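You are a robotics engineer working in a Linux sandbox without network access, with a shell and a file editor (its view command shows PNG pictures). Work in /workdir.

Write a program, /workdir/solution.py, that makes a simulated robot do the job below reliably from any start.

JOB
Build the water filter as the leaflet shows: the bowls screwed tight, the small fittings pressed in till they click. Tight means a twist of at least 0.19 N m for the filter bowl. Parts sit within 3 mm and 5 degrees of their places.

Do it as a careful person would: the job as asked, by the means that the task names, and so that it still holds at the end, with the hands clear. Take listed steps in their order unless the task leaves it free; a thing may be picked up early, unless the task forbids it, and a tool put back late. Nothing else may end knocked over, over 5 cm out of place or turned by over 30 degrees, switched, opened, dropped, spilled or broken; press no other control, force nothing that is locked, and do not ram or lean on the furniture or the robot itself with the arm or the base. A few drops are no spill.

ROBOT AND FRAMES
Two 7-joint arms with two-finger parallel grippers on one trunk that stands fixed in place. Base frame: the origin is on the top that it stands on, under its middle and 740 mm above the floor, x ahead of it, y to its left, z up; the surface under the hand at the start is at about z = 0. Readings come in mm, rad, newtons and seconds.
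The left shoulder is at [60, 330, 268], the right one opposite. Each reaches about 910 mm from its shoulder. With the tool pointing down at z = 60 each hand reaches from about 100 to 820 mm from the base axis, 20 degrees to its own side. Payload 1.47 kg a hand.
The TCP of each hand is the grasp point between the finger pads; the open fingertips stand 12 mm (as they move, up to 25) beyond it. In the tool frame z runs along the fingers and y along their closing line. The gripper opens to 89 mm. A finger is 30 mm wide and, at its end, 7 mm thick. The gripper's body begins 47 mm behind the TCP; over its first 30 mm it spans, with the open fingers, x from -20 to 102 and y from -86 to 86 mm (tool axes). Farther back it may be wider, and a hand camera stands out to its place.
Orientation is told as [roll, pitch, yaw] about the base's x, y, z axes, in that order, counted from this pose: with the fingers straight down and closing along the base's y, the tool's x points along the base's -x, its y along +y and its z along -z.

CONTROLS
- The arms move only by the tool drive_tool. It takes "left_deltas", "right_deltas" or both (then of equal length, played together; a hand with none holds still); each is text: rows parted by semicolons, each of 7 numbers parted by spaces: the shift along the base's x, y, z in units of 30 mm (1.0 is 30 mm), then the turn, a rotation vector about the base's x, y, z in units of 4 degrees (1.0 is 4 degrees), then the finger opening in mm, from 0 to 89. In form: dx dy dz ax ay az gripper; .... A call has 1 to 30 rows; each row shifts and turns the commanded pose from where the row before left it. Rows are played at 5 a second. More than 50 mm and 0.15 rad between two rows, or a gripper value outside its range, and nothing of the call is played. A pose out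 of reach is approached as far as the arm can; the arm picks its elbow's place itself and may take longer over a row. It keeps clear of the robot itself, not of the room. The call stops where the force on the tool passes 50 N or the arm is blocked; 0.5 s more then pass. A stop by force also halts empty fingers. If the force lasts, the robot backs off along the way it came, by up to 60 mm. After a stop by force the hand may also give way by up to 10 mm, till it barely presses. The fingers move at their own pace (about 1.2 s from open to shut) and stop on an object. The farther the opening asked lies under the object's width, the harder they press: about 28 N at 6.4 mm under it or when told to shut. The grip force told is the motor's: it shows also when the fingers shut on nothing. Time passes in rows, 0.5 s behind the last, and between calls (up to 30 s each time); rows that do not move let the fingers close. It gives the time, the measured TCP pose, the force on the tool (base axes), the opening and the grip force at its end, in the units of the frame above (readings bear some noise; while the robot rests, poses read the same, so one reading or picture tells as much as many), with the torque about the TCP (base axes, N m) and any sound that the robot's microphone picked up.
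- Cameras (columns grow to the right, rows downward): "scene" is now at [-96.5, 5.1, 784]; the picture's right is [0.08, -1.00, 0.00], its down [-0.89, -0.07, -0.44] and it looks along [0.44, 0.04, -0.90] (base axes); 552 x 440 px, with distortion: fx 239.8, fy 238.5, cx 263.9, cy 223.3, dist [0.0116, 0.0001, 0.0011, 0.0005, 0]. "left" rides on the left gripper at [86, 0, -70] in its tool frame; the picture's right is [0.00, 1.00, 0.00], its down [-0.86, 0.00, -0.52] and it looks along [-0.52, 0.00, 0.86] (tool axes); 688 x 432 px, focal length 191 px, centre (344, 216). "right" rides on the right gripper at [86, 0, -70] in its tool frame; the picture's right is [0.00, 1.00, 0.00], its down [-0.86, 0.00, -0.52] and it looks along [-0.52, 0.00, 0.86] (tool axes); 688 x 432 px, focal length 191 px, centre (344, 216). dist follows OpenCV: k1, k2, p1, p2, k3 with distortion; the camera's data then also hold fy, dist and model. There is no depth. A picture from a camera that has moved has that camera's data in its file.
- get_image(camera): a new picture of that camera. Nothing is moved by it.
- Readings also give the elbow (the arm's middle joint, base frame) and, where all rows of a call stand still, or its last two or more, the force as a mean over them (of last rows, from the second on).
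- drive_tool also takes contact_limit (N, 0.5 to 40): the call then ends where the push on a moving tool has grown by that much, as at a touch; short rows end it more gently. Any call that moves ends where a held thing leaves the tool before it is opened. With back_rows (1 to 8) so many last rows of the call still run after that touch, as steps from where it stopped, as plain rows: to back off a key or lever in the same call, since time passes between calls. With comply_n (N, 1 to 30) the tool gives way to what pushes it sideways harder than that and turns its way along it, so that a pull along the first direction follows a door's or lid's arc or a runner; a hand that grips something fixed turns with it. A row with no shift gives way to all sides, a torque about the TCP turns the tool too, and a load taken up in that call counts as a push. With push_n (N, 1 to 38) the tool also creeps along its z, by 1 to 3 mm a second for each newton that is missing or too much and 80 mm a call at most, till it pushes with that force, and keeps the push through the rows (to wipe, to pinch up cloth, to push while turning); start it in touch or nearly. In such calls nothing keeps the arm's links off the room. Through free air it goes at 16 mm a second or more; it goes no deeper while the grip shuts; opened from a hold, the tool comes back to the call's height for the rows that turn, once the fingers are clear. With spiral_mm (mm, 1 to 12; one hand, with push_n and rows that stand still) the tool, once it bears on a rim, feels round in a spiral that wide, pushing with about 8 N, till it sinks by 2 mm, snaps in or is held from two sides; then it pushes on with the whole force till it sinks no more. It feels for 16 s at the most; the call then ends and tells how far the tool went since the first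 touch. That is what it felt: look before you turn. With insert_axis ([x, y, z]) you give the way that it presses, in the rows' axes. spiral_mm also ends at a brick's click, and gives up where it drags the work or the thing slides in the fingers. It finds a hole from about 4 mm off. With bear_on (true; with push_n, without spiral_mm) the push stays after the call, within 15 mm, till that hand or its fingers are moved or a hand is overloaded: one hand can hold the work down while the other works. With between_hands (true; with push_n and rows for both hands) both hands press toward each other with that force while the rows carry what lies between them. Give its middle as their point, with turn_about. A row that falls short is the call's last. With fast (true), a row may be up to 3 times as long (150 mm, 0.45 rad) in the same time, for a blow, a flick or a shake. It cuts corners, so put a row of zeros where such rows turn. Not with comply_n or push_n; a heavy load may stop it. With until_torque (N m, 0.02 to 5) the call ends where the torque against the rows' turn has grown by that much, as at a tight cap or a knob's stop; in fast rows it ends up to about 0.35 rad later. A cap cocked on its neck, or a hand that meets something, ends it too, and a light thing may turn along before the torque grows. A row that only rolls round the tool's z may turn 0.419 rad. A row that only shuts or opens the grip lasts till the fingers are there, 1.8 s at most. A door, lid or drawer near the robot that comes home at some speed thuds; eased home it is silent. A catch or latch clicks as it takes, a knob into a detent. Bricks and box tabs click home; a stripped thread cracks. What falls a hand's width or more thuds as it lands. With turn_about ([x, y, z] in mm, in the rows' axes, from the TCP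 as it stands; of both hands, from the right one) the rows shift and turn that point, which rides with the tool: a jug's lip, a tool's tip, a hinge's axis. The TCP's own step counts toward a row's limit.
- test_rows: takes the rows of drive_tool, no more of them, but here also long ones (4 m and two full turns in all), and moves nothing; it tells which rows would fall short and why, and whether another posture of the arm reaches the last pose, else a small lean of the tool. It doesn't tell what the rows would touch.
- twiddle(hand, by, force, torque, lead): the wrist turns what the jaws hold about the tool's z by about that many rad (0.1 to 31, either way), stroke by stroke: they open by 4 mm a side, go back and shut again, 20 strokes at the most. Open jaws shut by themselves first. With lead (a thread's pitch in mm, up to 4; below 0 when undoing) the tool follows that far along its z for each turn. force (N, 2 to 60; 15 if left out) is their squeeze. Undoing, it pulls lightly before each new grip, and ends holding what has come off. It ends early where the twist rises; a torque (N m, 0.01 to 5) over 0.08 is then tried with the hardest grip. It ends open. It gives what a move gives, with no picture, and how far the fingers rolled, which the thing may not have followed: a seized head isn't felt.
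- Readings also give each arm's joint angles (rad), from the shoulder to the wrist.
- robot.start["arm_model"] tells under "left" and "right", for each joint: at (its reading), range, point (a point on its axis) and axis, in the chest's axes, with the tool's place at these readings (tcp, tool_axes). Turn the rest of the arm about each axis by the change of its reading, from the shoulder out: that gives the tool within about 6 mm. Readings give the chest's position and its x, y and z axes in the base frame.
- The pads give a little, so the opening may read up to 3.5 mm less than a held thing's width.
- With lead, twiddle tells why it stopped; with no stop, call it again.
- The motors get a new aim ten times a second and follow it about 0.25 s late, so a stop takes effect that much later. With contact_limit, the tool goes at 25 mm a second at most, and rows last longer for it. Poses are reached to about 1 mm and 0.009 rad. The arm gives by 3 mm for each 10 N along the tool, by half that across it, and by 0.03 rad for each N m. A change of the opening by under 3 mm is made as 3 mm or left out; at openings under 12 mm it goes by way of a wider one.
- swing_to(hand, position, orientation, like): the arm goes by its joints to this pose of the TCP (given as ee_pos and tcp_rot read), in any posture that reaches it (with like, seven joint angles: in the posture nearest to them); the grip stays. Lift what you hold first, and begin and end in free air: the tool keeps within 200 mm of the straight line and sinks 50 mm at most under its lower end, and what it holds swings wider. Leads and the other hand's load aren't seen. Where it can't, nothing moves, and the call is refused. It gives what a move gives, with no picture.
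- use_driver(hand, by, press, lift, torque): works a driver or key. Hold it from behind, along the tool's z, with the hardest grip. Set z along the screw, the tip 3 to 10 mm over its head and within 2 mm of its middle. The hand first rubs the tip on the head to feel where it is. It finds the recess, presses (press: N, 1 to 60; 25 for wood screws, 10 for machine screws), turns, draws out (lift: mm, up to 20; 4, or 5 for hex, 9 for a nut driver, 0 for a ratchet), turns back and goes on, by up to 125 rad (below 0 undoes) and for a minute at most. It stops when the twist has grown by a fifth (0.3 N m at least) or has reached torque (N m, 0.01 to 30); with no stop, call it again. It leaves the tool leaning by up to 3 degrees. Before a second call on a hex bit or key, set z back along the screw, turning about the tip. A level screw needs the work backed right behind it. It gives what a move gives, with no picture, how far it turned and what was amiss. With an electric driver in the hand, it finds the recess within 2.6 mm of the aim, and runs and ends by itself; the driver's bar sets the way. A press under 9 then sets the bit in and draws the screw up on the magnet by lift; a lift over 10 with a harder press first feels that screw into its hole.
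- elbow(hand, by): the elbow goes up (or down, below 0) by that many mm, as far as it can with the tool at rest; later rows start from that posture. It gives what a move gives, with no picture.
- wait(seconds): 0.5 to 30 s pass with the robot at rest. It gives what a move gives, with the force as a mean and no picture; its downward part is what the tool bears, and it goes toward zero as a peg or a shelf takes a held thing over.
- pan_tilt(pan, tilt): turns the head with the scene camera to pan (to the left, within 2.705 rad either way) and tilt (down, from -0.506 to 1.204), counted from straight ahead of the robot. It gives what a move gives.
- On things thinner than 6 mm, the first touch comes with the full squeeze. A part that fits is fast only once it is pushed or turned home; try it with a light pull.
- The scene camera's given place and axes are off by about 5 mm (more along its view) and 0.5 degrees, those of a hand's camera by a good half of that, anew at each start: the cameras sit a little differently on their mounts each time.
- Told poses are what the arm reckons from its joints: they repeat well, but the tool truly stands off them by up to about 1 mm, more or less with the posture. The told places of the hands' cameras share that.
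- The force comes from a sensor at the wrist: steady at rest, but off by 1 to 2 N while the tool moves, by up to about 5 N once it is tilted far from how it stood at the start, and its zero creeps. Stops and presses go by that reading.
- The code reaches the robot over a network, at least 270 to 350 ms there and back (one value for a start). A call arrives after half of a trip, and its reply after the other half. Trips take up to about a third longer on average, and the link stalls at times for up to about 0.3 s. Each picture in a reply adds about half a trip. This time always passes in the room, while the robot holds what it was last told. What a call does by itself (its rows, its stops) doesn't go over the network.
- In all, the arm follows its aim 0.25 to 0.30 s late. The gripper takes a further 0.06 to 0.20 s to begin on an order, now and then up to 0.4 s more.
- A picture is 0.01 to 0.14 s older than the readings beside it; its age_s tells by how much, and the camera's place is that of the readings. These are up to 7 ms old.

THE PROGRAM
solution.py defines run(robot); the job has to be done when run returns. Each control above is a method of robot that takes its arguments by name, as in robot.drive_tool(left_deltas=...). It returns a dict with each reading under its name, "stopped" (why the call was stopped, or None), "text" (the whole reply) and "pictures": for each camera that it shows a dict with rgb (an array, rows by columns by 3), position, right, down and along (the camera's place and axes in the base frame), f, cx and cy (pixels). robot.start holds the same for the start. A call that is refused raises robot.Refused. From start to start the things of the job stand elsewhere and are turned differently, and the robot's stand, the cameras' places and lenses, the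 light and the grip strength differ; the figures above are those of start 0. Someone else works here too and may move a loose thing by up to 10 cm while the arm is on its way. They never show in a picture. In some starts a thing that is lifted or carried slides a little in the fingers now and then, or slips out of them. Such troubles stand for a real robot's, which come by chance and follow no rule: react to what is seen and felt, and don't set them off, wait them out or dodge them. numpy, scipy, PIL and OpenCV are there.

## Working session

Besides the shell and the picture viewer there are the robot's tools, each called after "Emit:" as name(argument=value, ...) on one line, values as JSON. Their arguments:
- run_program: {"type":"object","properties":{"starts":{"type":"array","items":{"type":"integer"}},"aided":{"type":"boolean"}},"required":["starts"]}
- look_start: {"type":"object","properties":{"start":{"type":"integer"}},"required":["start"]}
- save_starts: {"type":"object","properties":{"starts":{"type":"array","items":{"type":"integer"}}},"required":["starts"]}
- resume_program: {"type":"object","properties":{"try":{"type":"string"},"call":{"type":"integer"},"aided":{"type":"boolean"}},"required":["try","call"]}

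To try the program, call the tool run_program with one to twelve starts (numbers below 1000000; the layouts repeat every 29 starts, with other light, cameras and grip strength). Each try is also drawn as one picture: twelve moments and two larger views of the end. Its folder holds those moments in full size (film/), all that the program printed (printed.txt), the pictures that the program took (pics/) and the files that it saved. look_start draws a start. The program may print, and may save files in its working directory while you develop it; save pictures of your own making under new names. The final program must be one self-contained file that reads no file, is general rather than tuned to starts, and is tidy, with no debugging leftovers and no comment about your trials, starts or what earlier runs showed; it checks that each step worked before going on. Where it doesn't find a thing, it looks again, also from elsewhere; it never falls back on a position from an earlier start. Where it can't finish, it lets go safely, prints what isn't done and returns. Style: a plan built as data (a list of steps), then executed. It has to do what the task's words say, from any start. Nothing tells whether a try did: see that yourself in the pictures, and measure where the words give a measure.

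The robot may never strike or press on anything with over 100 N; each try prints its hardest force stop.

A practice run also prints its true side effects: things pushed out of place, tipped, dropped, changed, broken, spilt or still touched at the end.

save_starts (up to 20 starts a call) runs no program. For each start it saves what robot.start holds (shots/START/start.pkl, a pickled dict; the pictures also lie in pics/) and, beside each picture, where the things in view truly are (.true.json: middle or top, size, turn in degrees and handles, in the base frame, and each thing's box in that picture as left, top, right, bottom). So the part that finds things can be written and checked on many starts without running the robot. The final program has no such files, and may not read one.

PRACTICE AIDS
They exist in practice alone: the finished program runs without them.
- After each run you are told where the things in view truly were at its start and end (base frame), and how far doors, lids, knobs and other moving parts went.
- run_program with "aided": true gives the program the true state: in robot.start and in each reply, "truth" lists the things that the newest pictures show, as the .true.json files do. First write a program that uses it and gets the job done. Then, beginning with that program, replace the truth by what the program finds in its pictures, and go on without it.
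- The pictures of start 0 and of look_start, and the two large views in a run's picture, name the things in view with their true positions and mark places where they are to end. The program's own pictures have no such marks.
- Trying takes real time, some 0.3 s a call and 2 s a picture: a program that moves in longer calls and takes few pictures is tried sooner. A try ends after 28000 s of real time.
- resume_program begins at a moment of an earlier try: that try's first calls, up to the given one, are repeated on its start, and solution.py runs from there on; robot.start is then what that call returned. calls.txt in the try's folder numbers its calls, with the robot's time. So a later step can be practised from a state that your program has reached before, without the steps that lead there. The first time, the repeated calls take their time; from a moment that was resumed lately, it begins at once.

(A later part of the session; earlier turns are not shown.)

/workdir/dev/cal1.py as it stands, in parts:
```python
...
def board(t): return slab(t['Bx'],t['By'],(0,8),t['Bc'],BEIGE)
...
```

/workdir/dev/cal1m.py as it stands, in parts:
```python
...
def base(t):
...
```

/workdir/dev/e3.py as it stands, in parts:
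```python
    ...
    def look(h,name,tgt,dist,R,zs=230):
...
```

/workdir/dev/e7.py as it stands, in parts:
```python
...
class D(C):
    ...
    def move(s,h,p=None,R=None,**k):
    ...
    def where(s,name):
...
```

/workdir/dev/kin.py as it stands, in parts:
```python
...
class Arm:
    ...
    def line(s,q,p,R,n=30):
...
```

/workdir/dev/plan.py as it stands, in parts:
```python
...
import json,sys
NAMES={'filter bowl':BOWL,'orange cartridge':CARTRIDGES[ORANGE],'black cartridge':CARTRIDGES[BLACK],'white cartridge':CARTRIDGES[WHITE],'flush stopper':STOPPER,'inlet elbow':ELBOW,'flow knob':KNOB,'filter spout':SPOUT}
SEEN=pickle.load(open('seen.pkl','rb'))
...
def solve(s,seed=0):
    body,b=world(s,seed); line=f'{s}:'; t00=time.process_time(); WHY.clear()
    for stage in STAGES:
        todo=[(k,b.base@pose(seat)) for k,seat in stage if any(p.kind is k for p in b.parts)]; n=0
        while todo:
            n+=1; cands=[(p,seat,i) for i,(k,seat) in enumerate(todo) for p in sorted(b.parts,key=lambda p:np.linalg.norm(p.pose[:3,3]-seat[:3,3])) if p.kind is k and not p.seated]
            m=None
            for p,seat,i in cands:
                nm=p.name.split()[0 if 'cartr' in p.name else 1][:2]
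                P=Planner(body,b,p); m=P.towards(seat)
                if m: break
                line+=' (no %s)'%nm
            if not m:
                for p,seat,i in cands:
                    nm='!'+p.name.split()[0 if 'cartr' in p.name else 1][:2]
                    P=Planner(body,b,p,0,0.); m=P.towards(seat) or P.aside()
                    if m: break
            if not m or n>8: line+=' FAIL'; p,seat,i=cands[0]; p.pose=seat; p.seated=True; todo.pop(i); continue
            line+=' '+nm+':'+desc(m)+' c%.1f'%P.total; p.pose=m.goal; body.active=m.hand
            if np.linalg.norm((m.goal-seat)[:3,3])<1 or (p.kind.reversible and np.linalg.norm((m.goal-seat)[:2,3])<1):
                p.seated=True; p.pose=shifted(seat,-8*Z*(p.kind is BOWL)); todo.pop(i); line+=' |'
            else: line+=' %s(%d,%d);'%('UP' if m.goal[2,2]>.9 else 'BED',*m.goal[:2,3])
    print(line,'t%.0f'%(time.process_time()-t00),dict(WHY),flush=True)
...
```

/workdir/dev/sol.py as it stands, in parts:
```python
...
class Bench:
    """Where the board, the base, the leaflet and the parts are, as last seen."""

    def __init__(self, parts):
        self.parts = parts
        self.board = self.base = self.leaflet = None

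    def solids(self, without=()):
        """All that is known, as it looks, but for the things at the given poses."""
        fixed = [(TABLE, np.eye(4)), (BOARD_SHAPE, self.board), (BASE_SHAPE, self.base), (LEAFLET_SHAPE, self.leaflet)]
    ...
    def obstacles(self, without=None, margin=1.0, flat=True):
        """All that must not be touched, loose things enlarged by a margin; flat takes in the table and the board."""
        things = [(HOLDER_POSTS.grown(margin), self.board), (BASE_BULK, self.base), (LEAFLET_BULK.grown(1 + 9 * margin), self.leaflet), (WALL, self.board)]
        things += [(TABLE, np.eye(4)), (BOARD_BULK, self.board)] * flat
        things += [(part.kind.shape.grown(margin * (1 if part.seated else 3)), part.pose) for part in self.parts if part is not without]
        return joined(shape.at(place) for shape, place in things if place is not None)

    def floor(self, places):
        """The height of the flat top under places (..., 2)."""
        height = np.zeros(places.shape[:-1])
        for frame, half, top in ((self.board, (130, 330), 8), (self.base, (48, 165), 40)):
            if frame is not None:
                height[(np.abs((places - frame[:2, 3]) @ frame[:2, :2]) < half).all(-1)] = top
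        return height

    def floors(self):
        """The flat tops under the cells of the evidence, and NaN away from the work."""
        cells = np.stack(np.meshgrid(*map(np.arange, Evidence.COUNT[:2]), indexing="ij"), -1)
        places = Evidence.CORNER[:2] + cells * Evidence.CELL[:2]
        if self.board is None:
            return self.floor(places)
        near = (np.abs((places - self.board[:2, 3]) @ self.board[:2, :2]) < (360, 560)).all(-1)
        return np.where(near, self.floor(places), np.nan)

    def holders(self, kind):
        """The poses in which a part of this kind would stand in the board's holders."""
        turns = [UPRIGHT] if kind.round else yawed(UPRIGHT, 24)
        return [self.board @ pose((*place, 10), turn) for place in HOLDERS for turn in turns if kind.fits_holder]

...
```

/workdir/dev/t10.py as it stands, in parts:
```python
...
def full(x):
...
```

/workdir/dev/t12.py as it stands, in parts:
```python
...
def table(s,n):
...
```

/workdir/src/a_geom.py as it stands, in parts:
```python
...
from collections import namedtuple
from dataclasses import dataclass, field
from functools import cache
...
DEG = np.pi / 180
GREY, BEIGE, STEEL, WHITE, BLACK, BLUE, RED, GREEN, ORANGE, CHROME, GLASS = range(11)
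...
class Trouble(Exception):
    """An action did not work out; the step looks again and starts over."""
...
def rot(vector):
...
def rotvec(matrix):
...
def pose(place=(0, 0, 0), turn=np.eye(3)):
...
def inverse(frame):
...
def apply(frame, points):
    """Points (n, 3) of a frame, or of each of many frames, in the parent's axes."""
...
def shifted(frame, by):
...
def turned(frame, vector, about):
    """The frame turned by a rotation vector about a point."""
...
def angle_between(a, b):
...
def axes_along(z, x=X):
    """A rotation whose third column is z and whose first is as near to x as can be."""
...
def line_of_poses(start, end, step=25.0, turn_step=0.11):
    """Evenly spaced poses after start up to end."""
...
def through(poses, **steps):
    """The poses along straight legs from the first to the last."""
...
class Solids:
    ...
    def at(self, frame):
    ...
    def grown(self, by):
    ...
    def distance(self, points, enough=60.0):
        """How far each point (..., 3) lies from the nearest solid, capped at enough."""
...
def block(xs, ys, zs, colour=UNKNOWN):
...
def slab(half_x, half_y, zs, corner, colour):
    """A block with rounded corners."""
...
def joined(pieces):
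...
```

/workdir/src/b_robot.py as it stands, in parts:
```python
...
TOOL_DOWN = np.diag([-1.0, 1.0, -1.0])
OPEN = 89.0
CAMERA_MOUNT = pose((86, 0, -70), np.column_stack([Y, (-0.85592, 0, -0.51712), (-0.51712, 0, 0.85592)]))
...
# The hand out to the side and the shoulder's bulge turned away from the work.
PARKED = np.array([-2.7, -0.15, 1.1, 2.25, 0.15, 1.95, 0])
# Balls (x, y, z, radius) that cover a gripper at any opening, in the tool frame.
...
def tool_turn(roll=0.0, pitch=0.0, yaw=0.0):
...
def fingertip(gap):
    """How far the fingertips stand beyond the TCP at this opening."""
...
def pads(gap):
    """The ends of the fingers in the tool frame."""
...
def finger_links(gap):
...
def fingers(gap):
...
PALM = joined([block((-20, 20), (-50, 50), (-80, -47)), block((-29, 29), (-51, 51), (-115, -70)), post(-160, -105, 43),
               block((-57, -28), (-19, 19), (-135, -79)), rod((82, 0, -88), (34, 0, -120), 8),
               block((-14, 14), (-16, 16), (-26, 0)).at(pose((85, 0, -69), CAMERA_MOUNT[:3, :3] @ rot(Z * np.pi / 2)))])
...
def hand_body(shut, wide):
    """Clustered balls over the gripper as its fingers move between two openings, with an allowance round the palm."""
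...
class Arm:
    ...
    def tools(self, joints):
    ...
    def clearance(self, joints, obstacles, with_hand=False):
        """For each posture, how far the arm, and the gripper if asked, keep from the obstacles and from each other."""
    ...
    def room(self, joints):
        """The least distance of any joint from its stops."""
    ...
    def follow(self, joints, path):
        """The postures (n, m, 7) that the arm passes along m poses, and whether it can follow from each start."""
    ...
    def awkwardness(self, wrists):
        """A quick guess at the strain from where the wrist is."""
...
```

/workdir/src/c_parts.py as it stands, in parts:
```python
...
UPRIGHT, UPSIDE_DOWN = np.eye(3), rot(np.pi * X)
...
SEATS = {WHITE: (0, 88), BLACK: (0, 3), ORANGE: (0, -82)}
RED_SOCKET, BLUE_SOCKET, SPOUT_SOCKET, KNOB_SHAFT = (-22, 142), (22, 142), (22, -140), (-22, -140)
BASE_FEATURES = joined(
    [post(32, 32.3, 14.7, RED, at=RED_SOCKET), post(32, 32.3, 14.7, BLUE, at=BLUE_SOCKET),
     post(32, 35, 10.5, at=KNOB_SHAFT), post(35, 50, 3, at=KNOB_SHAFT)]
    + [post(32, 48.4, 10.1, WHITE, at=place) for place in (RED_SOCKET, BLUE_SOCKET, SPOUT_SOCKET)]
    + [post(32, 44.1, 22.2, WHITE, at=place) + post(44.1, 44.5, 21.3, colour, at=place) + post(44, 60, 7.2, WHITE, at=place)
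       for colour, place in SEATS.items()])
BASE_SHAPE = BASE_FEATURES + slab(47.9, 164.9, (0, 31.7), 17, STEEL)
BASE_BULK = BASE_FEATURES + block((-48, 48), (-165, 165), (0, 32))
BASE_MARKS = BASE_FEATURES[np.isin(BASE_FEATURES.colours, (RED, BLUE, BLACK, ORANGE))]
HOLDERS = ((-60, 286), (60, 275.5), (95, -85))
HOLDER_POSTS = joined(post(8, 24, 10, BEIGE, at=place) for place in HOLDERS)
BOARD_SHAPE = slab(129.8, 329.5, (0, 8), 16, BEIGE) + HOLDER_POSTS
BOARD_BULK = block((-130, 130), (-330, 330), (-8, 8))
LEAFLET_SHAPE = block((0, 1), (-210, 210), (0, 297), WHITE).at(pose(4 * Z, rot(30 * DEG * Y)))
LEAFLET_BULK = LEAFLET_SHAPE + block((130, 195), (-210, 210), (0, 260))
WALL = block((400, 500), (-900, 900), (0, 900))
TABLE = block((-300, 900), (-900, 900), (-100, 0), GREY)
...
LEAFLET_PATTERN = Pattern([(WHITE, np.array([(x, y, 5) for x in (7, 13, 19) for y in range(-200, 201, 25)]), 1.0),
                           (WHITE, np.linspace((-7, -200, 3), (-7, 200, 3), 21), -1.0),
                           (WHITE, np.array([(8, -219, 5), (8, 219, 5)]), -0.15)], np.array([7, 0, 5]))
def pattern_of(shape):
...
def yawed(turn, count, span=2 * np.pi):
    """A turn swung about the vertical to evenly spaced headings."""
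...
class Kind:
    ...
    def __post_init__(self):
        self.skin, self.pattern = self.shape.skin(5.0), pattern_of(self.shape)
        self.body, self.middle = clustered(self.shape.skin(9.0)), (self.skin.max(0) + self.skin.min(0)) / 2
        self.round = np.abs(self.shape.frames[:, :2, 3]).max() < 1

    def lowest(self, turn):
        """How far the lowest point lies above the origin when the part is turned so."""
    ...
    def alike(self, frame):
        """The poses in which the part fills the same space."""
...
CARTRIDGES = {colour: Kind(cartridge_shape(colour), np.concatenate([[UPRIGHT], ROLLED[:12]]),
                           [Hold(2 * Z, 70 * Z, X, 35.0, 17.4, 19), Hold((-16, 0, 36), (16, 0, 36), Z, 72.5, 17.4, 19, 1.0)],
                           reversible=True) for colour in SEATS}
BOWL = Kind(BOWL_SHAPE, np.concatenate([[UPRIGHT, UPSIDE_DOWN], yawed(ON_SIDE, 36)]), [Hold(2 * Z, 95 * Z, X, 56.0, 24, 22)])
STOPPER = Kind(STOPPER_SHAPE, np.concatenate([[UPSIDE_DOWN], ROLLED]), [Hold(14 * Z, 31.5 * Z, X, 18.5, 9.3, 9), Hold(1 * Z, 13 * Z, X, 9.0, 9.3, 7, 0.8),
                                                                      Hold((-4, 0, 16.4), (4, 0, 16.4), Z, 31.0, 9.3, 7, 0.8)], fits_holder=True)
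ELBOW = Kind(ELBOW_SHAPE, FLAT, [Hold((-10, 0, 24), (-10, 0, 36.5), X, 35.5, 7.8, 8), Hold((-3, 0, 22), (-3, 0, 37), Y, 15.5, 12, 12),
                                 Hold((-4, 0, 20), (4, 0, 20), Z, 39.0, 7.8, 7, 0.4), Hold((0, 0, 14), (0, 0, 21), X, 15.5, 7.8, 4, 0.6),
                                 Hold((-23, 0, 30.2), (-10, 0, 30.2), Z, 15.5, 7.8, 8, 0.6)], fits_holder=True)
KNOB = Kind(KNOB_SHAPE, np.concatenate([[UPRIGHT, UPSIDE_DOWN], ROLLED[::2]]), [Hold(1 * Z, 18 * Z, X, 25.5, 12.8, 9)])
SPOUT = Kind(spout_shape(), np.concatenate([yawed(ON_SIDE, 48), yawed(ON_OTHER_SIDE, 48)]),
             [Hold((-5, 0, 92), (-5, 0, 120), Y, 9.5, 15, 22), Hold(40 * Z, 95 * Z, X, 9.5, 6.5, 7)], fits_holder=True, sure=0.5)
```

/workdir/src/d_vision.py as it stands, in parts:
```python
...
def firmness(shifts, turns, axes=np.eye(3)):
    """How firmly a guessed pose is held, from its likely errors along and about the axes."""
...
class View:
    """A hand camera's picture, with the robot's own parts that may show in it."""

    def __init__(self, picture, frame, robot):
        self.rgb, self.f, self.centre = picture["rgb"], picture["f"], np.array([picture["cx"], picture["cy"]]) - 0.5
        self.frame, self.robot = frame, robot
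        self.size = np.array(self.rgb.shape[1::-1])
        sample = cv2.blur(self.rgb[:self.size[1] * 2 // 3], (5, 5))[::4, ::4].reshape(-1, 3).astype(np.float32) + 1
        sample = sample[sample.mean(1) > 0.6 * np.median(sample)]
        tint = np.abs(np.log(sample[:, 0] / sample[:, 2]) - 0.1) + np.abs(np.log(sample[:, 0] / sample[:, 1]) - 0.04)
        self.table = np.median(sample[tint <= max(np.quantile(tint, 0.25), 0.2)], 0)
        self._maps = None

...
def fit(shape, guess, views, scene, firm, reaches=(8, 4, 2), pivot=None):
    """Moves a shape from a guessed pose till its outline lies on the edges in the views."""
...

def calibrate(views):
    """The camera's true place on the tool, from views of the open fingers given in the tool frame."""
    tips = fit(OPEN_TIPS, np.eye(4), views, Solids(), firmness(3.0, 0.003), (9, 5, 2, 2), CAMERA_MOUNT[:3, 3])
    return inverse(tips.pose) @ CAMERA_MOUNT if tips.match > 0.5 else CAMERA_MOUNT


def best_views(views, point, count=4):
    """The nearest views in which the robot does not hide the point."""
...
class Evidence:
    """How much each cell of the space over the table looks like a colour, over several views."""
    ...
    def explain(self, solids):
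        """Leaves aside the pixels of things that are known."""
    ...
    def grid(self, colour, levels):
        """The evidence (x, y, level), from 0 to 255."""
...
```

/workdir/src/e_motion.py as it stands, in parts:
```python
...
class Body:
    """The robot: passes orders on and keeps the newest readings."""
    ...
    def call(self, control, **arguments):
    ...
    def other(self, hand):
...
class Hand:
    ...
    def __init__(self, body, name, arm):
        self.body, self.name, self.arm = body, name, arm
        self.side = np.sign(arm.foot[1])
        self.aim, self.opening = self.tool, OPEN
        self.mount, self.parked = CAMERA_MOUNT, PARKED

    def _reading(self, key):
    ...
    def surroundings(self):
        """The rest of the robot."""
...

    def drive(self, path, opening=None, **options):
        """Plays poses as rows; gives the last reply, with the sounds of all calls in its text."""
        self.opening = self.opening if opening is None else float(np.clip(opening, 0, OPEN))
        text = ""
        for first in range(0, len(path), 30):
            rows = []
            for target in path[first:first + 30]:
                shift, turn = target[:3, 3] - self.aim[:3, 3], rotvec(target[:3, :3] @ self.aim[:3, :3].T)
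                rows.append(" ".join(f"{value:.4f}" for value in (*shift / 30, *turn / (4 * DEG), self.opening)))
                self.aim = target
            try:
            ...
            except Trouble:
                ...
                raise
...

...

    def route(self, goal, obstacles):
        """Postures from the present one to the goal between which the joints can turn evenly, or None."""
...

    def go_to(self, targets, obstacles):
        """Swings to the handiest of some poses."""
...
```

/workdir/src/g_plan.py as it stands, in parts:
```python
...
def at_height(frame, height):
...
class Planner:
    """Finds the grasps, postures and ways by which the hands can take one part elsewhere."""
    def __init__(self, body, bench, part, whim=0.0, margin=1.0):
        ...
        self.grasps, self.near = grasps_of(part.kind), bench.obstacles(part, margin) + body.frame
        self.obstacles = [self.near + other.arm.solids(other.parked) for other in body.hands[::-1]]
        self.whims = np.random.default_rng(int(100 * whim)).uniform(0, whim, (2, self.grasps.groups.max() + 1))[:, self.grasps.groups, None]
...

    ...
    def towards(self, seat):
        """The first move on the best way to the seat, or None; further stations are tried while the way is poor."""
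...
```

```bash
cd /workdir; python - <<'E'
s=open('src/b_robot.py').read()
s=s.replace('[-2.7, -0.15, 1.1, 2.25, 0.15, 1.95, 0]','[-2.7, -0.15, 1.1, 1.95, 0.15, 1.25, 0]')
open('src/b_robot.py','w').write(s)

s=open('src/c_parts.py').read()
s=s.replace('''        self.skin, self.pattern = self.shape.skin(5.0), pattern_of(self.shape)
''','''        self.skin, self.pattern = self.shape.skin(3.0), pattern_of(self.shape)
        self.centre = np.average(self.shape.frames[:, :3, 3], 0, self.shape.halves.prod(1))
''')
s=s.replace('BOARD_SHAPE = slab(129.8, 329.5, (0, 8), 16, BEIGE) + HOLDER_POSTS','BOARD_SHAPE = slab(129.8, 329.5, (0, 8), 16, BEIGE) + HOLDER_POSTS')
open('src/c_parts.py','w').write(s)

s=open('src/d_vision.py').read()
s=s.replace('''    def __init__(self, picture, frame, robot):
        self.rgb, self.f, self.centre = picture["rgb"], picture["f"], np.array([picture["cx"], picture["cy"]]) - 0.5
''','''    def __init__(self, picture, frame, robot):
        self.picture = picture
        self.rgb, self.f, self.centre = picture["rgb"], picture["f"], np.array([picture["cx"], picture["cy"]]) - 0.5
''')
open('src/d_vision.py','w').write(s)

s=open('src/e_motion.py').read()
s=s.replace('''        self.aim, self.opening = self.tool, OPEN
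        self.mount, self.parked = CAMERA_MOUNT, PARKED
''','''        self.opening, self.mount = OPEN, None
''')
a=s.index('    def drive('); b=s.index('    def route(')
s=s[:a]+'''    def look(self):
        """A view from the hand at rest."""
        self.body.call("wait", seconds=0.5)
        picture = self.body.call("get_image", camera=self.name)["pictures"][self.name]
        robot = (fingers(self.gap) + PALM[:2]).at(self.tool) + self.arm.solids(self.joints)[:8] + self.surroundings()
        return View(picture, self.tool @ (CAMERA_MOUNT if self.mount is None else self.mount), robot)

    def calibrate(self, views):
        """Finds how the camera sits from its views of the open fingers, and corrects these views."""
        self.mount = mount_from([View(view.picture, CAMERA_MOUNT, finger_links(OPEN)) for view in views])
        for view in views:
            view.frame = view.frame @ inverse(CAMERA_MOUNT) @ self.mount

    def drive(self, path, **options):
        """Plays poses as rows, counted from the tool's present pose; gives the last reply with the text of all."""
        path, text = np.concatenate([[self.tool], path]), ""
        shifts, turns = np.diff(path[:, :3, 3], axis=0), rotvec(path[1:, :3, :3] @ np.swapaxes(path[:-1, :3, :3], 1, 2))
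        rows = [" ".join(f"{value:.4f}" for value in (*shift / 30, *turn / (4 * DEG), self.opening)) for shift, turn in zip(shifts, turns)]
        for first in range(0, len(rows), 30):
            reply = self.body.call("drive_tool", **{f"{self.name}_deltas": ";".join(rows[first:first + 30])}, **options)
            text += reply["text"]
            if reply["stopped"] or "out of reach" in reply["text"]:
                break
        return {**reply, "text": text}

    def travel(self, *poses, step=25.0):
        """Goes through free air by straight legs."""
        reply = self.drive(through([self.tool, *poses], step=step))
        if reply["stopped"] or np.linalg.norm((self.tool - poses[-1])[:3, 3]) > 12:
            raise Trouble(f"the {self.name} hand did not arrive: {reply['stopped']}")

    def creep(self, target, limit=4.0, step=2.0):
        """Goes slowly towards the target till the push has grown by the limit."""
        return self.drive(line_of_poses(self.tool, target, step), contact_limit=limit)

    def grip(self, opening):
        self.opening = float(np.clip(opening, 0, OPEN))
        self.drive([self.tool])

    def swing(self, goal, obstacles):
        """Takes the empty hand to a posture by its joints, round the obstacles."""
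        corners = self.route(goal, obstacles)
        if corners is None:
            raise Trouble(f"no free way for the {self.name} arm")
        for start, end in zip(corners, corners[1:]):
            count = int(np.ceil(max(np.abs(end - start)[:6].max() / 0.9, 0.1)))
            for joints in np.linspace(start, end, count + 1)[1:]:
                target = self.arm.tools(joints[None])[0]
                angles = Rotation.from_matrix(target[:3, :3] @ TOOL_DOWN).as_euler("xyz")
                reply = self.body.call("swing_to", hand=self.name, position=target[:3, 3].tolist(),
                                       orientation=angles.tolist(), like=joints.tolist())
                if reply["stopped"]:
                    raise Trouble(f"the swing was stopped: {reply['stopped']}")

    def park(self, obstacles):
        if np.abs(self.joints - PARKED)[:6].max() > 0.25:
            self.swing(np.r_[PARKED[:6], self.joints[6]], obstacles + self.surroundings())

'''+s[b:]
open('src/e_motion.py','w').write(s)
s=open('src/d_vision.py').read()
s=s.replace('def calibrate(views)','def mount_from(views)')
open('src/d_vision.py','w').write(s)
s=open('src/g_plan.py').read()
s=s.replace('other.arm.solids(other.parked)','other.arm.solids(PARKED)')
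open('src/g_plan.py','w').write(s)
s=open('dev/det.py').read()
s=s.replace('calibrate(','mount_from(')
open('dev/det.py','w').write(s)
E
cat > src/f_bench.py <<'E'
# ---------------------------------------------------------------------------------------------------- what is known

ON_THE_TABLE = firmness((30, 30, 2), (0.003, 0.003, 0.2))
HOLDER_FLOOR = 9.5


@dataclass(eq=False)
class Part:
    """A part, its pose if that is known, and its pose in the base's frame once it is mounted."""
    name: str
    kind: Kind
    pose: np.ndarray = None
    seat: np.ndarray = None


class Bench:
    """Where the board, the base, the leaflet and the parts are, as last seen."""

    def __init__(self, parts):
        self.parts = parts
        self.board = self.base = self.leaflet = None

    def loose(self):
        return [part for part in self.parts if part.seat is None]

    def put_base(self, base):
        self.base = base
        for part in self.parts:
            if part.seat is not None:
                part.pose = base @ part.seat

    def solids(self, without=None):
        """All that is known, as it looks, but for the thing at the given pose."""
        fixed = [(TABLE, np.eye(4)), (BOARD_SHAPE, self.board), (BASE_SHAPE, self.base), (LEAFLET_SHAPE, self.leaflet)]
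        things = fixed + [(part.kind.shape, part.pose) for part in self.parts]
        return joined(shape.at(place) for shape, place in things if place is not None and place is not without)

    def obstacles(self, without=None, margin=1.0, flat=True):
        """All that must not be touched, loose things enlarged by a margin; flat takes in the table and the board."""
        things = [(HOLDER_POSTS.grown(margin), self.board), (WALL, self.board), (BASE_BULK, self.base),
                  (LEAFLET_BULK.grown(1 + 9 * margin), self.leaflet)] + [(TABLE, np.eye(4)), (BOARD_BULK, self.board)] * flat
        things += [(part.kind.shape.grown(margin * (3 if part.seat is None else 1)), part.pose) for part in self.parts if part is not without]
        return joined(shape.at(place) for shape, place in things if place is not None)

    def floor(self, places):
        """The height of the flat top under places (..., 2)."""
        height = np.zeros(places.shape[:-1])
        for frame, half, top in ((self.board, (130, 330), 8), (self.base, (48, 165), 40)):
            if frame is not None:
                height[(np.abs((places - frame[:2, 3]) @ frame[:2, :2]) < half).all(-1)] = top
        return height

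    def floors(self):
        """The flat tops under the cells of the evidence, and NaN away from the work."""
        cells = np.stack(np.meshgrid(*map(np.arange, Evidence.COUNT[:2]), indexing="ij"), -1)
        places = Evidence.CORNER[:2] + cells * Evidence.CELL[:2]
        if self.board is None:
            return self.floor(places)
        near = (np.abs((places - self.board[:2, 3]) @ self.board[:2, :2]) < (360, 560)).all(-1)
        return np.where(near, self.floor(places), np.nan)

    def holders(self, kind):
        """The poses in which a part of this kind would stand in the board's holders."""
        turns = [UPRIGHT] if kind.round else yawed(UPRIGHT, 24)
        flat = shifted(self.board, -self.board[2, 3] * Z)
        return [flat @ pose((*place, HOLDER_FLOOR), turn) for place in HOLDERS for turn in turns if kind.fits_holder]

    def in_holder(self, frame):
        return frame[2, 2] > 0.95 and HOLDER_POSTS.at(self.board).distance(frame[:3, 3] + 7 * Z) < -3

    def rested(self, kind, frame):
        """The pose near this one in which the part would be at rest, or None where it must lean on something else."""
        if self.in_holder(frame):
            return shifted(frame, (HOLDER_FLOOR - frame[2, 3]) * Z)
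        centre, tilt = apply(frame, [kind.centre])[0], np.zeros(3)
        skin = apply(frame, kind.skin) - centre
        skin = skin[skin[:, 2] < skin[:, 2].min() + 22]
        for step in np.array([2.7, 0.9, 0.3, 0.1]) * DEG:
            tilts = tilt + step * np.array(list(product(range(-2, 3), range(-2, 3), [0])))
            points = skin @ np.swapaxes(rot(tilts), 1, 2)
            heights = (self.floor(points[..., :2] + centre[:2]) - points[..., 2]).max(1)
            best = (heights + 1.5 * np.linalg.norm(tilts, axis=1)).argmin()
            tilt, drop = tilts[best], centre[2] - heights[best]
        return shifted(turned(frame, tilt, centre), -drop * Z) if abs(drop) < 5 and np.abs(tilt).max() < 7.9 * DEG else None

    def find_fixtures(self, evidence):
        """Finds the base, the board and the leaflet; those that are not seen stay as they were known."""
        views, mounted = evidence.views, joined(part.kind.shape.at(part.seat) for part in self.parts if part.seat is not None)
        marks = BASE_MARKS[mounted.distance(BASE_MARKS.frames[:, :3, 3]) > 5] + mounted[mounted.colours < CHROME]
        guesses = evidence.guesses(pattern_of(marks), yawed(UPRIGHT, 144), np.full(144, 8), 0 * self.floors(), count=2)
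        self.put_base(self._best(BASE_SHAPE, self.base, guesses, views, 0.5))
        if self.base is None:
            return
        beige = cv2.morphologyEx((evidence.grid(BEIGE, [2])[..., 2] > 110).astype(np.uint8), cv2.MORPH_OPEN, np.ones((5, 5)))
        patches = [Evidence.CORNER[:2] + line[:, 0, ::-1] * Evidence.CELL[:2] for line in cv2.findContours(beige, cv2.RETR_EXTERNAL, 2)[0]]
        patches = [patch for patch in patches if np.linalg.norm(patch - self.base[:2, 3], axis=1).min() < 180]
        if patches:
            middle, _, angle = cv2.minAreaRect(np.concatenate(patches).astype(np.float32))
            turn = min(yawed(rot(angle * DEG * Z), 4), key=lambda turn: angle_between(turn[:, 0], self.base[:3, 0]))
            self.board = self._best(BOARD_SHAPE, self.board, [pose((*middle, 0), turn)], views, 0.4)
        evidence.explain(BASE_FEATURES.at(self.base) + mounted[mounted.colours != GLASS].at(self.base))
        guesses = evidence.guesses(LEAFLET_PATTERN, yawed(UPRIGHT, 61, 1.2), np.zeros(61), self.floors(), count=3)
        self.leaflet = self._best(LEAFLET_SHAPE, self.leaflet, guesses, views, 0.3)
        if self.leaflet is not None:
            evidence.explain(LEAFLET_SHAPE.at(self.leaflet))

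    def _best(self, shape, known, guesses, views, needed):
        fits = [fit(shape, guess, views, self.solids(known), ON_THE_TABLE, (10, 5, 3, 2), np.zeros(3))
                for guess in [known] * (known is not None) + guesses]
        best = max(fits, key=lambda one: one.match, default=None)
        return best.pose if best and best.match > needed else known

    def find_parts(self, evidence):
        """Finds the loose parts: first those that are still where they were, then the others."""
        for part in self.loose():
            if part.pose is not None:
                self._accept(part, self.refit(part, part.pose, evidence.views), evidence, part.kind.sure - 0.1)
        for part in self.loose():
            if part.pose is None:
                kind, fits = part.kind, []
                lifts = [-kind.lowest(turn) for turn in kind.rests]
                for guess in evidence.guesses(kind.pattern, kind.rests, lifts, self.floors(), self.holders(kind), 14):
                    if len(fits) < 6 or max(one.match for one in fits) < kind.sure:
                        fits.append(self.refit(part, guess, evidence.views))
                self._accept(part, max(fits, key=lambda one: one.match, default=None), evidence, 0.45)

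    def _accept(self, part, found, evidence, needed):
        shape = part.kind.shape
        part.pose = self.settle(part, found, evidence.views) if found and found.match > needed else None
        if part.pose is not None:
            evidence.explain(shape[shape.colours != GLASS].at(part.pose))

    def refit(self, part, guess, views, firm=firmness((15, 15, 5), (0.15, 0.15, 0.4)), reaches=(6, 4, 2)):
        """Fits a part near the guess."""
        views = best_views(views, apply(guess, [part.kind.middle])[0])
        return fit(part.kind.shape, guess, views, self.solids(part.pose), firm, reaches, part.kind.middle)

    def settle(self, part, found, views):
        """The pose of a fit, put at rest where the views agree with that."""
        rest = self.rested(part.kind, found.pose)
        if rest is None:
            return found.pose
        tilts = 0.1 if self.in_holder(rest) else 0.002
        again = self.refit(part, rest, views, firmness((5, 5, 0.05), (tilts, tilts, 0.2)), (4, 2))
        return again.pose if again.match > found.match - 0.25 else found.pose
E
cat > src/h_work.py <<'E'
# ---------------------------------------------------------------------------------------------------- the work

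# Hand positions (x, y to the hand's own side, heading in degrees) for each round of looking over the table.
VIEWPOINTS = (((250, 390, -90), (235, 130, 0), (345, 130, 180), (345, 380, 180)),
              ((330, 470, -45), (340, 250, 60), (260, 20, -90), (400, 200, -120)),
              ((200, 560, -90), (420, 480, 90), (330, 60, 90), (240, 200, 180)))
UNSEEN = block((-300, 900), (-900, 900), (-50, 180)) + block((520, 900), (-900, 900), (0, 290)) + block((650, 900), (-900, 900), (0, 900))
SQUEEZE = 8.0


class Fitter:
    """Looks, picks parts up and mounts them."""

    def __init__(self, robot, parts):
        self.body, self.bench = Body(robot), Bench(parts)

    def take_turn(self, hand, obstacles):
        """Gets the other arm out of this hand's way."""
        self.body.other(hand).park(obstacles)
        self.body.active = hand
        if hand.opening < OPEN:
            hand.grip(OPEN)

    def survey(self):
        """Looks over the table, from further places too, till everything is found."""
        bench, views = self.bench, []
        for viewpoints in VIEWPOINTS:
            for hand in sorted(self.body.hands, key=lambda hand: hand is not self.body.active):
                views = views[-11:] + self._tour(hand, viewpoints)
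            evidence = Evidence(views)
            bench.find_fixtures(evidence)
            if bench.board is not None:
                bench.find_parts(evidence)
            if bench.leaflet is not None and all(part.pose is not None for part in bench.parts):
                return
        if bench.board is None:
            raise Trouble("the base and its board were not found")

    def _tour(self, hand, viewpoints):
        known, views = UNSEEN if self.bench.board is None else self.bench.obstacles(), []
        self.take_turn(hand, known)
        if hand.arm.clearance(hand.joints[None], UNSEEN, True) < 10:
            hand.park(known)
        for x, y, heading in viewpoints:
            with suppress(Trouble):
                hand.go_to([pose((x, hand.side * y, 250), tool_turn(yaw=hand.side * heading * DEG))], UNSEEN + known + hand.surroundings())
                views.append(hand.look())
        if views and hand.mount is None:
            hand.calibrate(views)
        return views

    def recheck(self, hand, part, start):
        """Looks at a part from near by; gives its start pose as it is seen now."""
        bench, before, view = self.bench, part.pose, hand.look()
        found = bench.refit(part, before, [view], firmness((8, 8, 0.7), (0.04, 0.04, 0.2)), (12, 6, 3, 2))
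        note("recheck", part=part, found=found, before=before, view=view)
        if found.match < part.kind.sure - 0.3:
            part.pose = None
            raise Trouble(f"the {part.name} is not where it was")
        part.pose = bench.settle(part, found, [view])
        change = part.pose @ inverse(before)
        if np.linalg.norm(apply(change @ before, part.kind.skin) - apply(before, part.kind.skin), axis=1).max() > 14:
            raise Trouble(f"the {part.name} has moved")
        return change @ start

    def roomiest(self, part, tool, width):
        """The widest opening with which the hand is free at a pose and above it."""
        obstacles, poses = self.bench.obstacles(part, 0.0), line_of_poses(shifted(tool, 30 * Z), tool, 10)
        for play, needed in ((16, 3.0), (12, 2.0), (9, 0.8), (7, 0.0), (4, -0.5)):
            aside = self.bench.obstacles(part, 0.0, False).clearance(poses, hand_body(width, width + play), 4.0).min()
            if aside > needed and obstacles.clearance(poses, hand_body(width, width + play), 1.0).min() > -1.5:
                return width + play
        raise Trouble(f"no room for the fingers at the {part.name}")

    def pick_up(self, part, move):
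        """Takes the part by the move's grasp and draws it a little way up; gives its pose in the tool frame."""
        hand, bench = move.hand, self.bench
        self.take_turn(hand, bench.obstacles())
        hand.swing(move.posture, bench.obstacles() + hand.surroundings())
        start = self.recheck(hand, part, move.start)
        hand.opening = min(self.roomiest(part, start @ move.grasp, move.width), OPEN)
        rise = min(max(apply(start, part.kind.skin)[:, 2].max() - (start @ move.grasp)[2, 3] + 35, 30), (move.hover - start @ move.grasp)[2, 3])
        hand.travel(shifted(start @ move.grasp, rise * Z), step=8)
        start = self.recheck(hand, part, start)
        pick = start @ move.grasp
        hand.travel(shifted(pick, rise * Z))
        if hand.creep(pick, 5.0, 3.5)["stopped"]:
            if hand.tool[2, 3] > pick[2, 3] + 3:
                raise Trouble(f"the fingers met something above the {part.name}")
            hand.travel(shifted(hand.tool, 1.5 * Z))
        held = inverse(hand.tool) @ start
        hand.grip(move.width - SQUEEZE)
        note("grip", part=part, hand=hand, move=move, pick=pick)
        if abs(hand.gap - move.width) > 4.5:
            raise Trouble(f"the {part.name} is not well in the fingers")
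        out = start[:3, 2] if bench.in_holder(start) else Z
        if hand.creep(shifted(hand.tool, 16 * out), 12.0, 4.0)["stopped"]:
            raise Trouble(f"the {part.name} does not come up")
        return shifted(inverse(move.grasp), (held - inverse(move.grasp))[:3, 3] * (1, 0, 1))

    def in_hand(self, hand, part, held, view):
        """The part's pose in the tool frame as the view shows it; it may have slid or turned between the pads."""
        tool, kind = hand.tool, part.kind
        part.pose = tool @ held
        fits = []
        for slack, reaches in ((1, (8, 4, 2)), (4, (20, 12, 6, 3, 2))):
            firm = firmness((2.5 * slack, 0.7, 1.2 * slack), (0.004, 0.03 * slack, 0.004), tool[:3, :3])
            fits.append(fit(kind.shape, part.pose, [view], self.bench.solids(part.pose), firm, reaches, inverse(held)[:3, 3]))
            if fits[-1].match > kind.sure:
                break
        best = max(fits, key=lambda one: one.match)
        note("in_hand", part=part, fits=fits, held=held, tool=tool, view=view)
        if best.match < kind.sure - 0.35:
            raise Trouble(f"the {part.name} is not seen between the fingers")
        part.pose = best.pose
        return inverse(tool) @ best.pose

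    def sight(self, goal, view):
        """The goal as the view shows it, by the features of the base or the board round it."""
        bench = self.bench
        shape, known = (BOARD_SHAPE, bench.board) if bench.in_holder(goal) else (BASE_SHAPE, bench.base)
        found = fit(shape, known, [view], bench.solids(known), firmness((3, 3, 0.7), (0.002, 0.002, 0.004)), (8, 4, 2),
                    (inverse(known) @ goal)[:3, 3])
        note("sight", found=found, known=known, goal=goal, view=view, shape=shape)
        if found.match < 0.35 and found.seen > 60:
            raise Trouble("the base or the board is not where it was")
        return found.pose @ inverse(known) @ goal

    def line_up(self, part, move, held, entry):
        """Brings the held part over its goal by sight; gives the tool's pose with the part home."""
        hand, place = move.hand, None
        for _ in range(4):
            view = hand.look()
            held = self.in_hand(hand, part, held, view)
            before, place = place, (self.sight(move.goal, view) if entry else move.goal) @ inverse(held)
            self.roomiest(part, place, move.width)
            over = shifted(place, (entry + 9) * Z)
            hand.travel(at_height(over, max(hand.tool[2, 3], over[2, 3])), over, step=15)
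            if before is not None and np.linalg.norm((place - before)[:3, 3]) < 2.5:
                return place, held
        raise Trouble(f"the {part.name} does not keep still in the fingers")

    def insert(self, part, hand, place, fit_):
        """Lowers the part into its place, feeling for the hole if it meets the rim, and presses it in if it clicks."""
        def height():
            return hand.tool[2, 3] - place[2, 3]

        hand.travel(shifted(place, min(fit_.entry + 9, fit_.rim + 6) * Z), step=8)
        text = hand.creep(shifted(place, -4 * Z))["text"]
        note("down", hand=hand, place=place, text=text)
        if fit_.rim and height() > max(fit_.rim - 5, 3):
            text += hand.drive([hand.tool], push_n=9, spiral_mm=4, insert_axis=[0, 0, -1])["text"]
            note("spiral", hand=hand, place=place, text=text)
        if fit_.clicks and height() < fit_.rim - 3:
            text += hand.creep(shifted(place, -18 * Z), 26.0, 1.5)["text"]
            note("press", hand=hand, place=place, text=text)
        return height() < 3 and (not fit_.clicks or "snap" in text)

    def let_go(self, part, hand, width, leave):
        hand.grip(self.roomiest(part, hand.tool, width))
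        hand.creep(shifted(hand.tool, 20 * Z), 8.0, 5.0)
        hand.travel(at_height(hand.tool, leave[2, 3]))

    def carry_out(self, part, move, fit_):
        """Does a move; says whether the part went home at its goal."""
        hand = move.hand
        held = self.pick_up(part, move)
        hand.travel(*move.across)
        place, held = self.line_up(part, move, held, fit_.entry)
        home = self.insert(part, hand, place, fit_)
        part.pose = hand.tool @ held
        self.let_go(part, hand, move.width, move.leave)
        return home

    def screw_tight(self, part):
        """Turns a bowl down its thread, stroke by stroke, till it is tight."""
        hand, width = self.over_the_top(part), BOWL.holds[0].width
        turn, firm = 0.0, False
        while turn < 9 * np.pi:
            hand.grip(width + 13)
            hand.drive(self.stroke(hand, part, 0.28))
            self.body.call("wait", seconds=0.5)
            idle, twist, height = hand.force, hand.moment[2], hand.tool[2, 3]
            hand.grip(width - SQUEEZE)
            if abs(hand.gap - width) > 4.5:
                raise Trouble("the bowl is not between the fingers")
            hand.drive([shifted(hand.tool, 0.3 * (hand.force - idle) * (1, 1, 0))])
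            first = hand.joints[6]
            if not firm:
                firm = hand.drive(self.stroke(hand, part, -0.14), until_torque=0.08)["stopped"] is not None
            tight = False
            while firm and not tight and len(rows := self.stroke(hand, part, -0.012)[:60]) > 10:
                tight = hand.drive(rows[:30], until_torque=max(0.4 - abs(hand.moment[2] - twist), 0.05))["stopped"] is not None
                note("fine", hand=hand, tight=tight)
            turn += abs(hand.joints[6] - first)
            note("stroke", hand=hand, turn=turn, firm=firm)
            if tight:
                break
        hand.grip(width + 13)
        hand.travel(shifted(hand.tool, 80 * Z))
        return tight

    def stroke(self, hand, part, step):
        """The poses by which the hand can roll about the vertical in such steps; going clockwise it follows the thread."""
        angles = np.arange(1, min(6.2 / abs(step), 60))[:, None] * step
        poses = pose(hand.tool[:3, 3] + np.minimum(angles, 0) * THREAD_LEAD / (2 * np.pi) * Z, rot(angles * Z) @ hand.tool[:3, :3])
        passed = hand.arm.follow(hand.joints[None], poses)[0][0]
        obstacles = self.bench.obstacles(part) + hand.surroundings()
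        free = (hand.arm.room(passed) > min(0.15, hand.arm.room(hand.joints) - 0.002)) & (hand.arm.clearance(passed, obstacles) > 8)
        free &= obstacles.clearance(poses[:len(passed)], hand_body(56.0, 69.0), 2.0) > 1
        return poses[:np.argmin(np.r_[free, False])]

    def over_the_top(self, part):
        """Sets the open fingers of the handier hand round the top of a bowl, and gives that hand."""
        bench, grasp = self.bench, pose((0, 0, 79 + fingertip(56.0)), TOOL_DOWN)
        hand = min(self.body.hands, key=lambda hand: hand.arm.awkwardness(part.pose[:3, 3] + 360 * Z) + 0.15 * (hand is not self.body.active))
        self.take_turn(hand, bench.obstacles())
        hand.go_to(shifted(BOWL.alike(part.pose)[::3] @ grasp, 80 * Z), bench.obstacles() + hand.surroundings())
        view = hand.look()
        found = bench.refit(part, part.pose, [view], firmness((3, 3, 3), (0.03, 0.03, 0.01)), (8, 4, 2))
        note("top", part=part, found=found, before=part.pose, view=view)
        top = pose(apply(found.pose, [grasp[:3, 3]])[0], axes_along(-Z, hand.tool[:3, 0]))
        hand.opening = 72.0
        hand.travel(shifted(top, 35 * Z), step=8)
        if hand.creep(top, 5.0, 4.0)["stopped"]:
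            raise Trouble("the fingers met something above the bowl")
        return hand


# How a part goes home: how far above its place it must come in, how far above it the rim is, and whether it clicks.
Fitting = namedtuple("Fitting", "entry rim clicks")
ON_A_TOP, IN_A_HOLDER = Fitting(0, 0, False), Fitting(14.5, 14.5, False)
ON_A_PEG, ON_A_THREAD = Fitting(16, 16, False), Fitting(78, 4, False)
IN_A_SOCKET, ON_A_SHAFT = Fitting(14.4, 14.4, True), Fitting(12, 12, True)
THREAD_LEAD, THREAD_LENGTH = 2.8, 8.0

Step = namedtuple("Step", "name kind place fitting")
PLAN = [
    [Step("black cartridge", CARTRIDGES[BLACK], (*SEATS[BLACK], 44), ON_A_PEG),
     Step("white cartridge", CARTRIDGES[WHITE], (*SEATS[WHITE], 44), ON_A_PEG),
     Step("orange cartridge", CARTRIDGES[ORANGE], (*SEATS[ORANGE], 44), ON_A_PEG)],
    [Step("middle bowl", BOWL, (*SEATS[BLACK], 40), ON_A_THREAD)],
    [Step("left bowl", BOWL, (*SEATS[WHITE], 40), ON_A_THREAD)],
    [Step("right bowl", BOWL, (*SEATS[ORANGE], 40), ON_A_THREAD)],
    [Step("flush stopper", STOPPER, (*RED_SOCKET, 34), IN_A_SOCKET)],
    [Step("inlet elbow", ELBOW, (*BLUE_SOCKET, 34), IN_A_SOCKET)],
    [Step("flow knob", KNOB, (*KNOB_SHAFT, 38), ON_A_SHAFT)],
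    [Step("spout", SPOUT, (*SPOUT_SOCKET, 34), IN_A_SOCKET)]]
SEARCH_ORDER = (BOWL, CARTRIDGES[ORANGE], KNOB, STOPPER, ELBOW, CARTRIDGES[BLACK], CARTRIDGES[WHITE], SPOUT)


def advance(fitter, todo, whim):
    """Makes one move for one of the steps; gives the step if that has finished it."""
    bench = fitter.bench
    if bench.board is None or any(part.pose is None for part in bench.parts):
        fitter.survey()
    choices = [(step, part, bench.base @ pose(step.place)) for step in todo for part in bench.loose() if part.kind is step.kind and part.pose is not None]
    choices.sort(key=lambda choice: (todo.index(choice[0]), np.linalg.norm((choice[1].pose - choice[2])[:3, 3])))
    for margin, (step, part, seat) in product((1.0, 0.0), choices):
        planner = Planner(fitter.body, bench, part, whim, margin)
        if move := planner.towards(seat) or (None if margin else planner.aside()):
            break
    else:
        raise Trouble("no way was found")
    final = np.linalg.norm((move.goal - seat)[:2, 3]) < 1
    note("move", part=part, move=move, final=final)
    home = fitter.carry_out(part, move, step.fitting if final else IN_A_HOLDER if bench.in_holder(move.goal) else ON_A_TOP)
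    if not final:
        return None
    if not home or (step.kind is BOWL and not fitter.screw_tight(part)):
        raise Trouble(f"the {step.name} did not go home")
    part.seat = pose(step.place - THREAD_LENGTH * (step.kind is BOWL) * Z)
    bench.put_base(bench.base)
    return step


def run(robot):
    steps = sorted((step for stage in PLAN for step in stage), key=lambda step: SEARCH_ORDER.index(step.kind))
    fitter = Fitter(robot, [Part("bowl" if step.kind is BOWL else step.name, step.kind) for step in steps])
    note("begin", fitter=fitter)
    for stage in PLAN:
        todo = list(stage)
        while todo:
            if step := advance(fitter, todo, 0.0):
                todo.remove(step)
                note("done", step=step, fitter=fitter)
E
sed -i 's/^from dataclasses import/from contextlib import suppress\nfrom dataclasses import/' src/a_geom.py
cat >> src/a_geom.py <<'E'
def note(*a, **k): pass  # DEV


E
sed -i 's/seated=True/seat=np.eye(4)/g; s/not p.seated/p.seat is None/g' dev/plan.py dev/t14.py
bash dev/build.sh; cat runs/012_start0/calls.txt | head -20; cat runs/012_start0/pics/011_left.json
```

```text
1 2.0 s swing_to
2 4.7 s swing_to
3 6.5 s swing_to
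4 8.4 s swing_to
5 10.1 s swing_to
6 11.9 s swing_to
7 17.0 s swing_to
8 18.3 s wait
9 18.7 s get_image
10 21.9 s swing_to
11 25.0 s swing_to
12 26.3 s wait
13 26.7 s get_image
14 31.1 s swing_to
15 32.5 s wait
16 32.9 s get_image
17 35.0 s swing_to
18 36.3 s wait
19 36.7 s get_image
20 38.8 s swing_tocat: runs/012_start0/pics/011_left.json: No such file or directory
```

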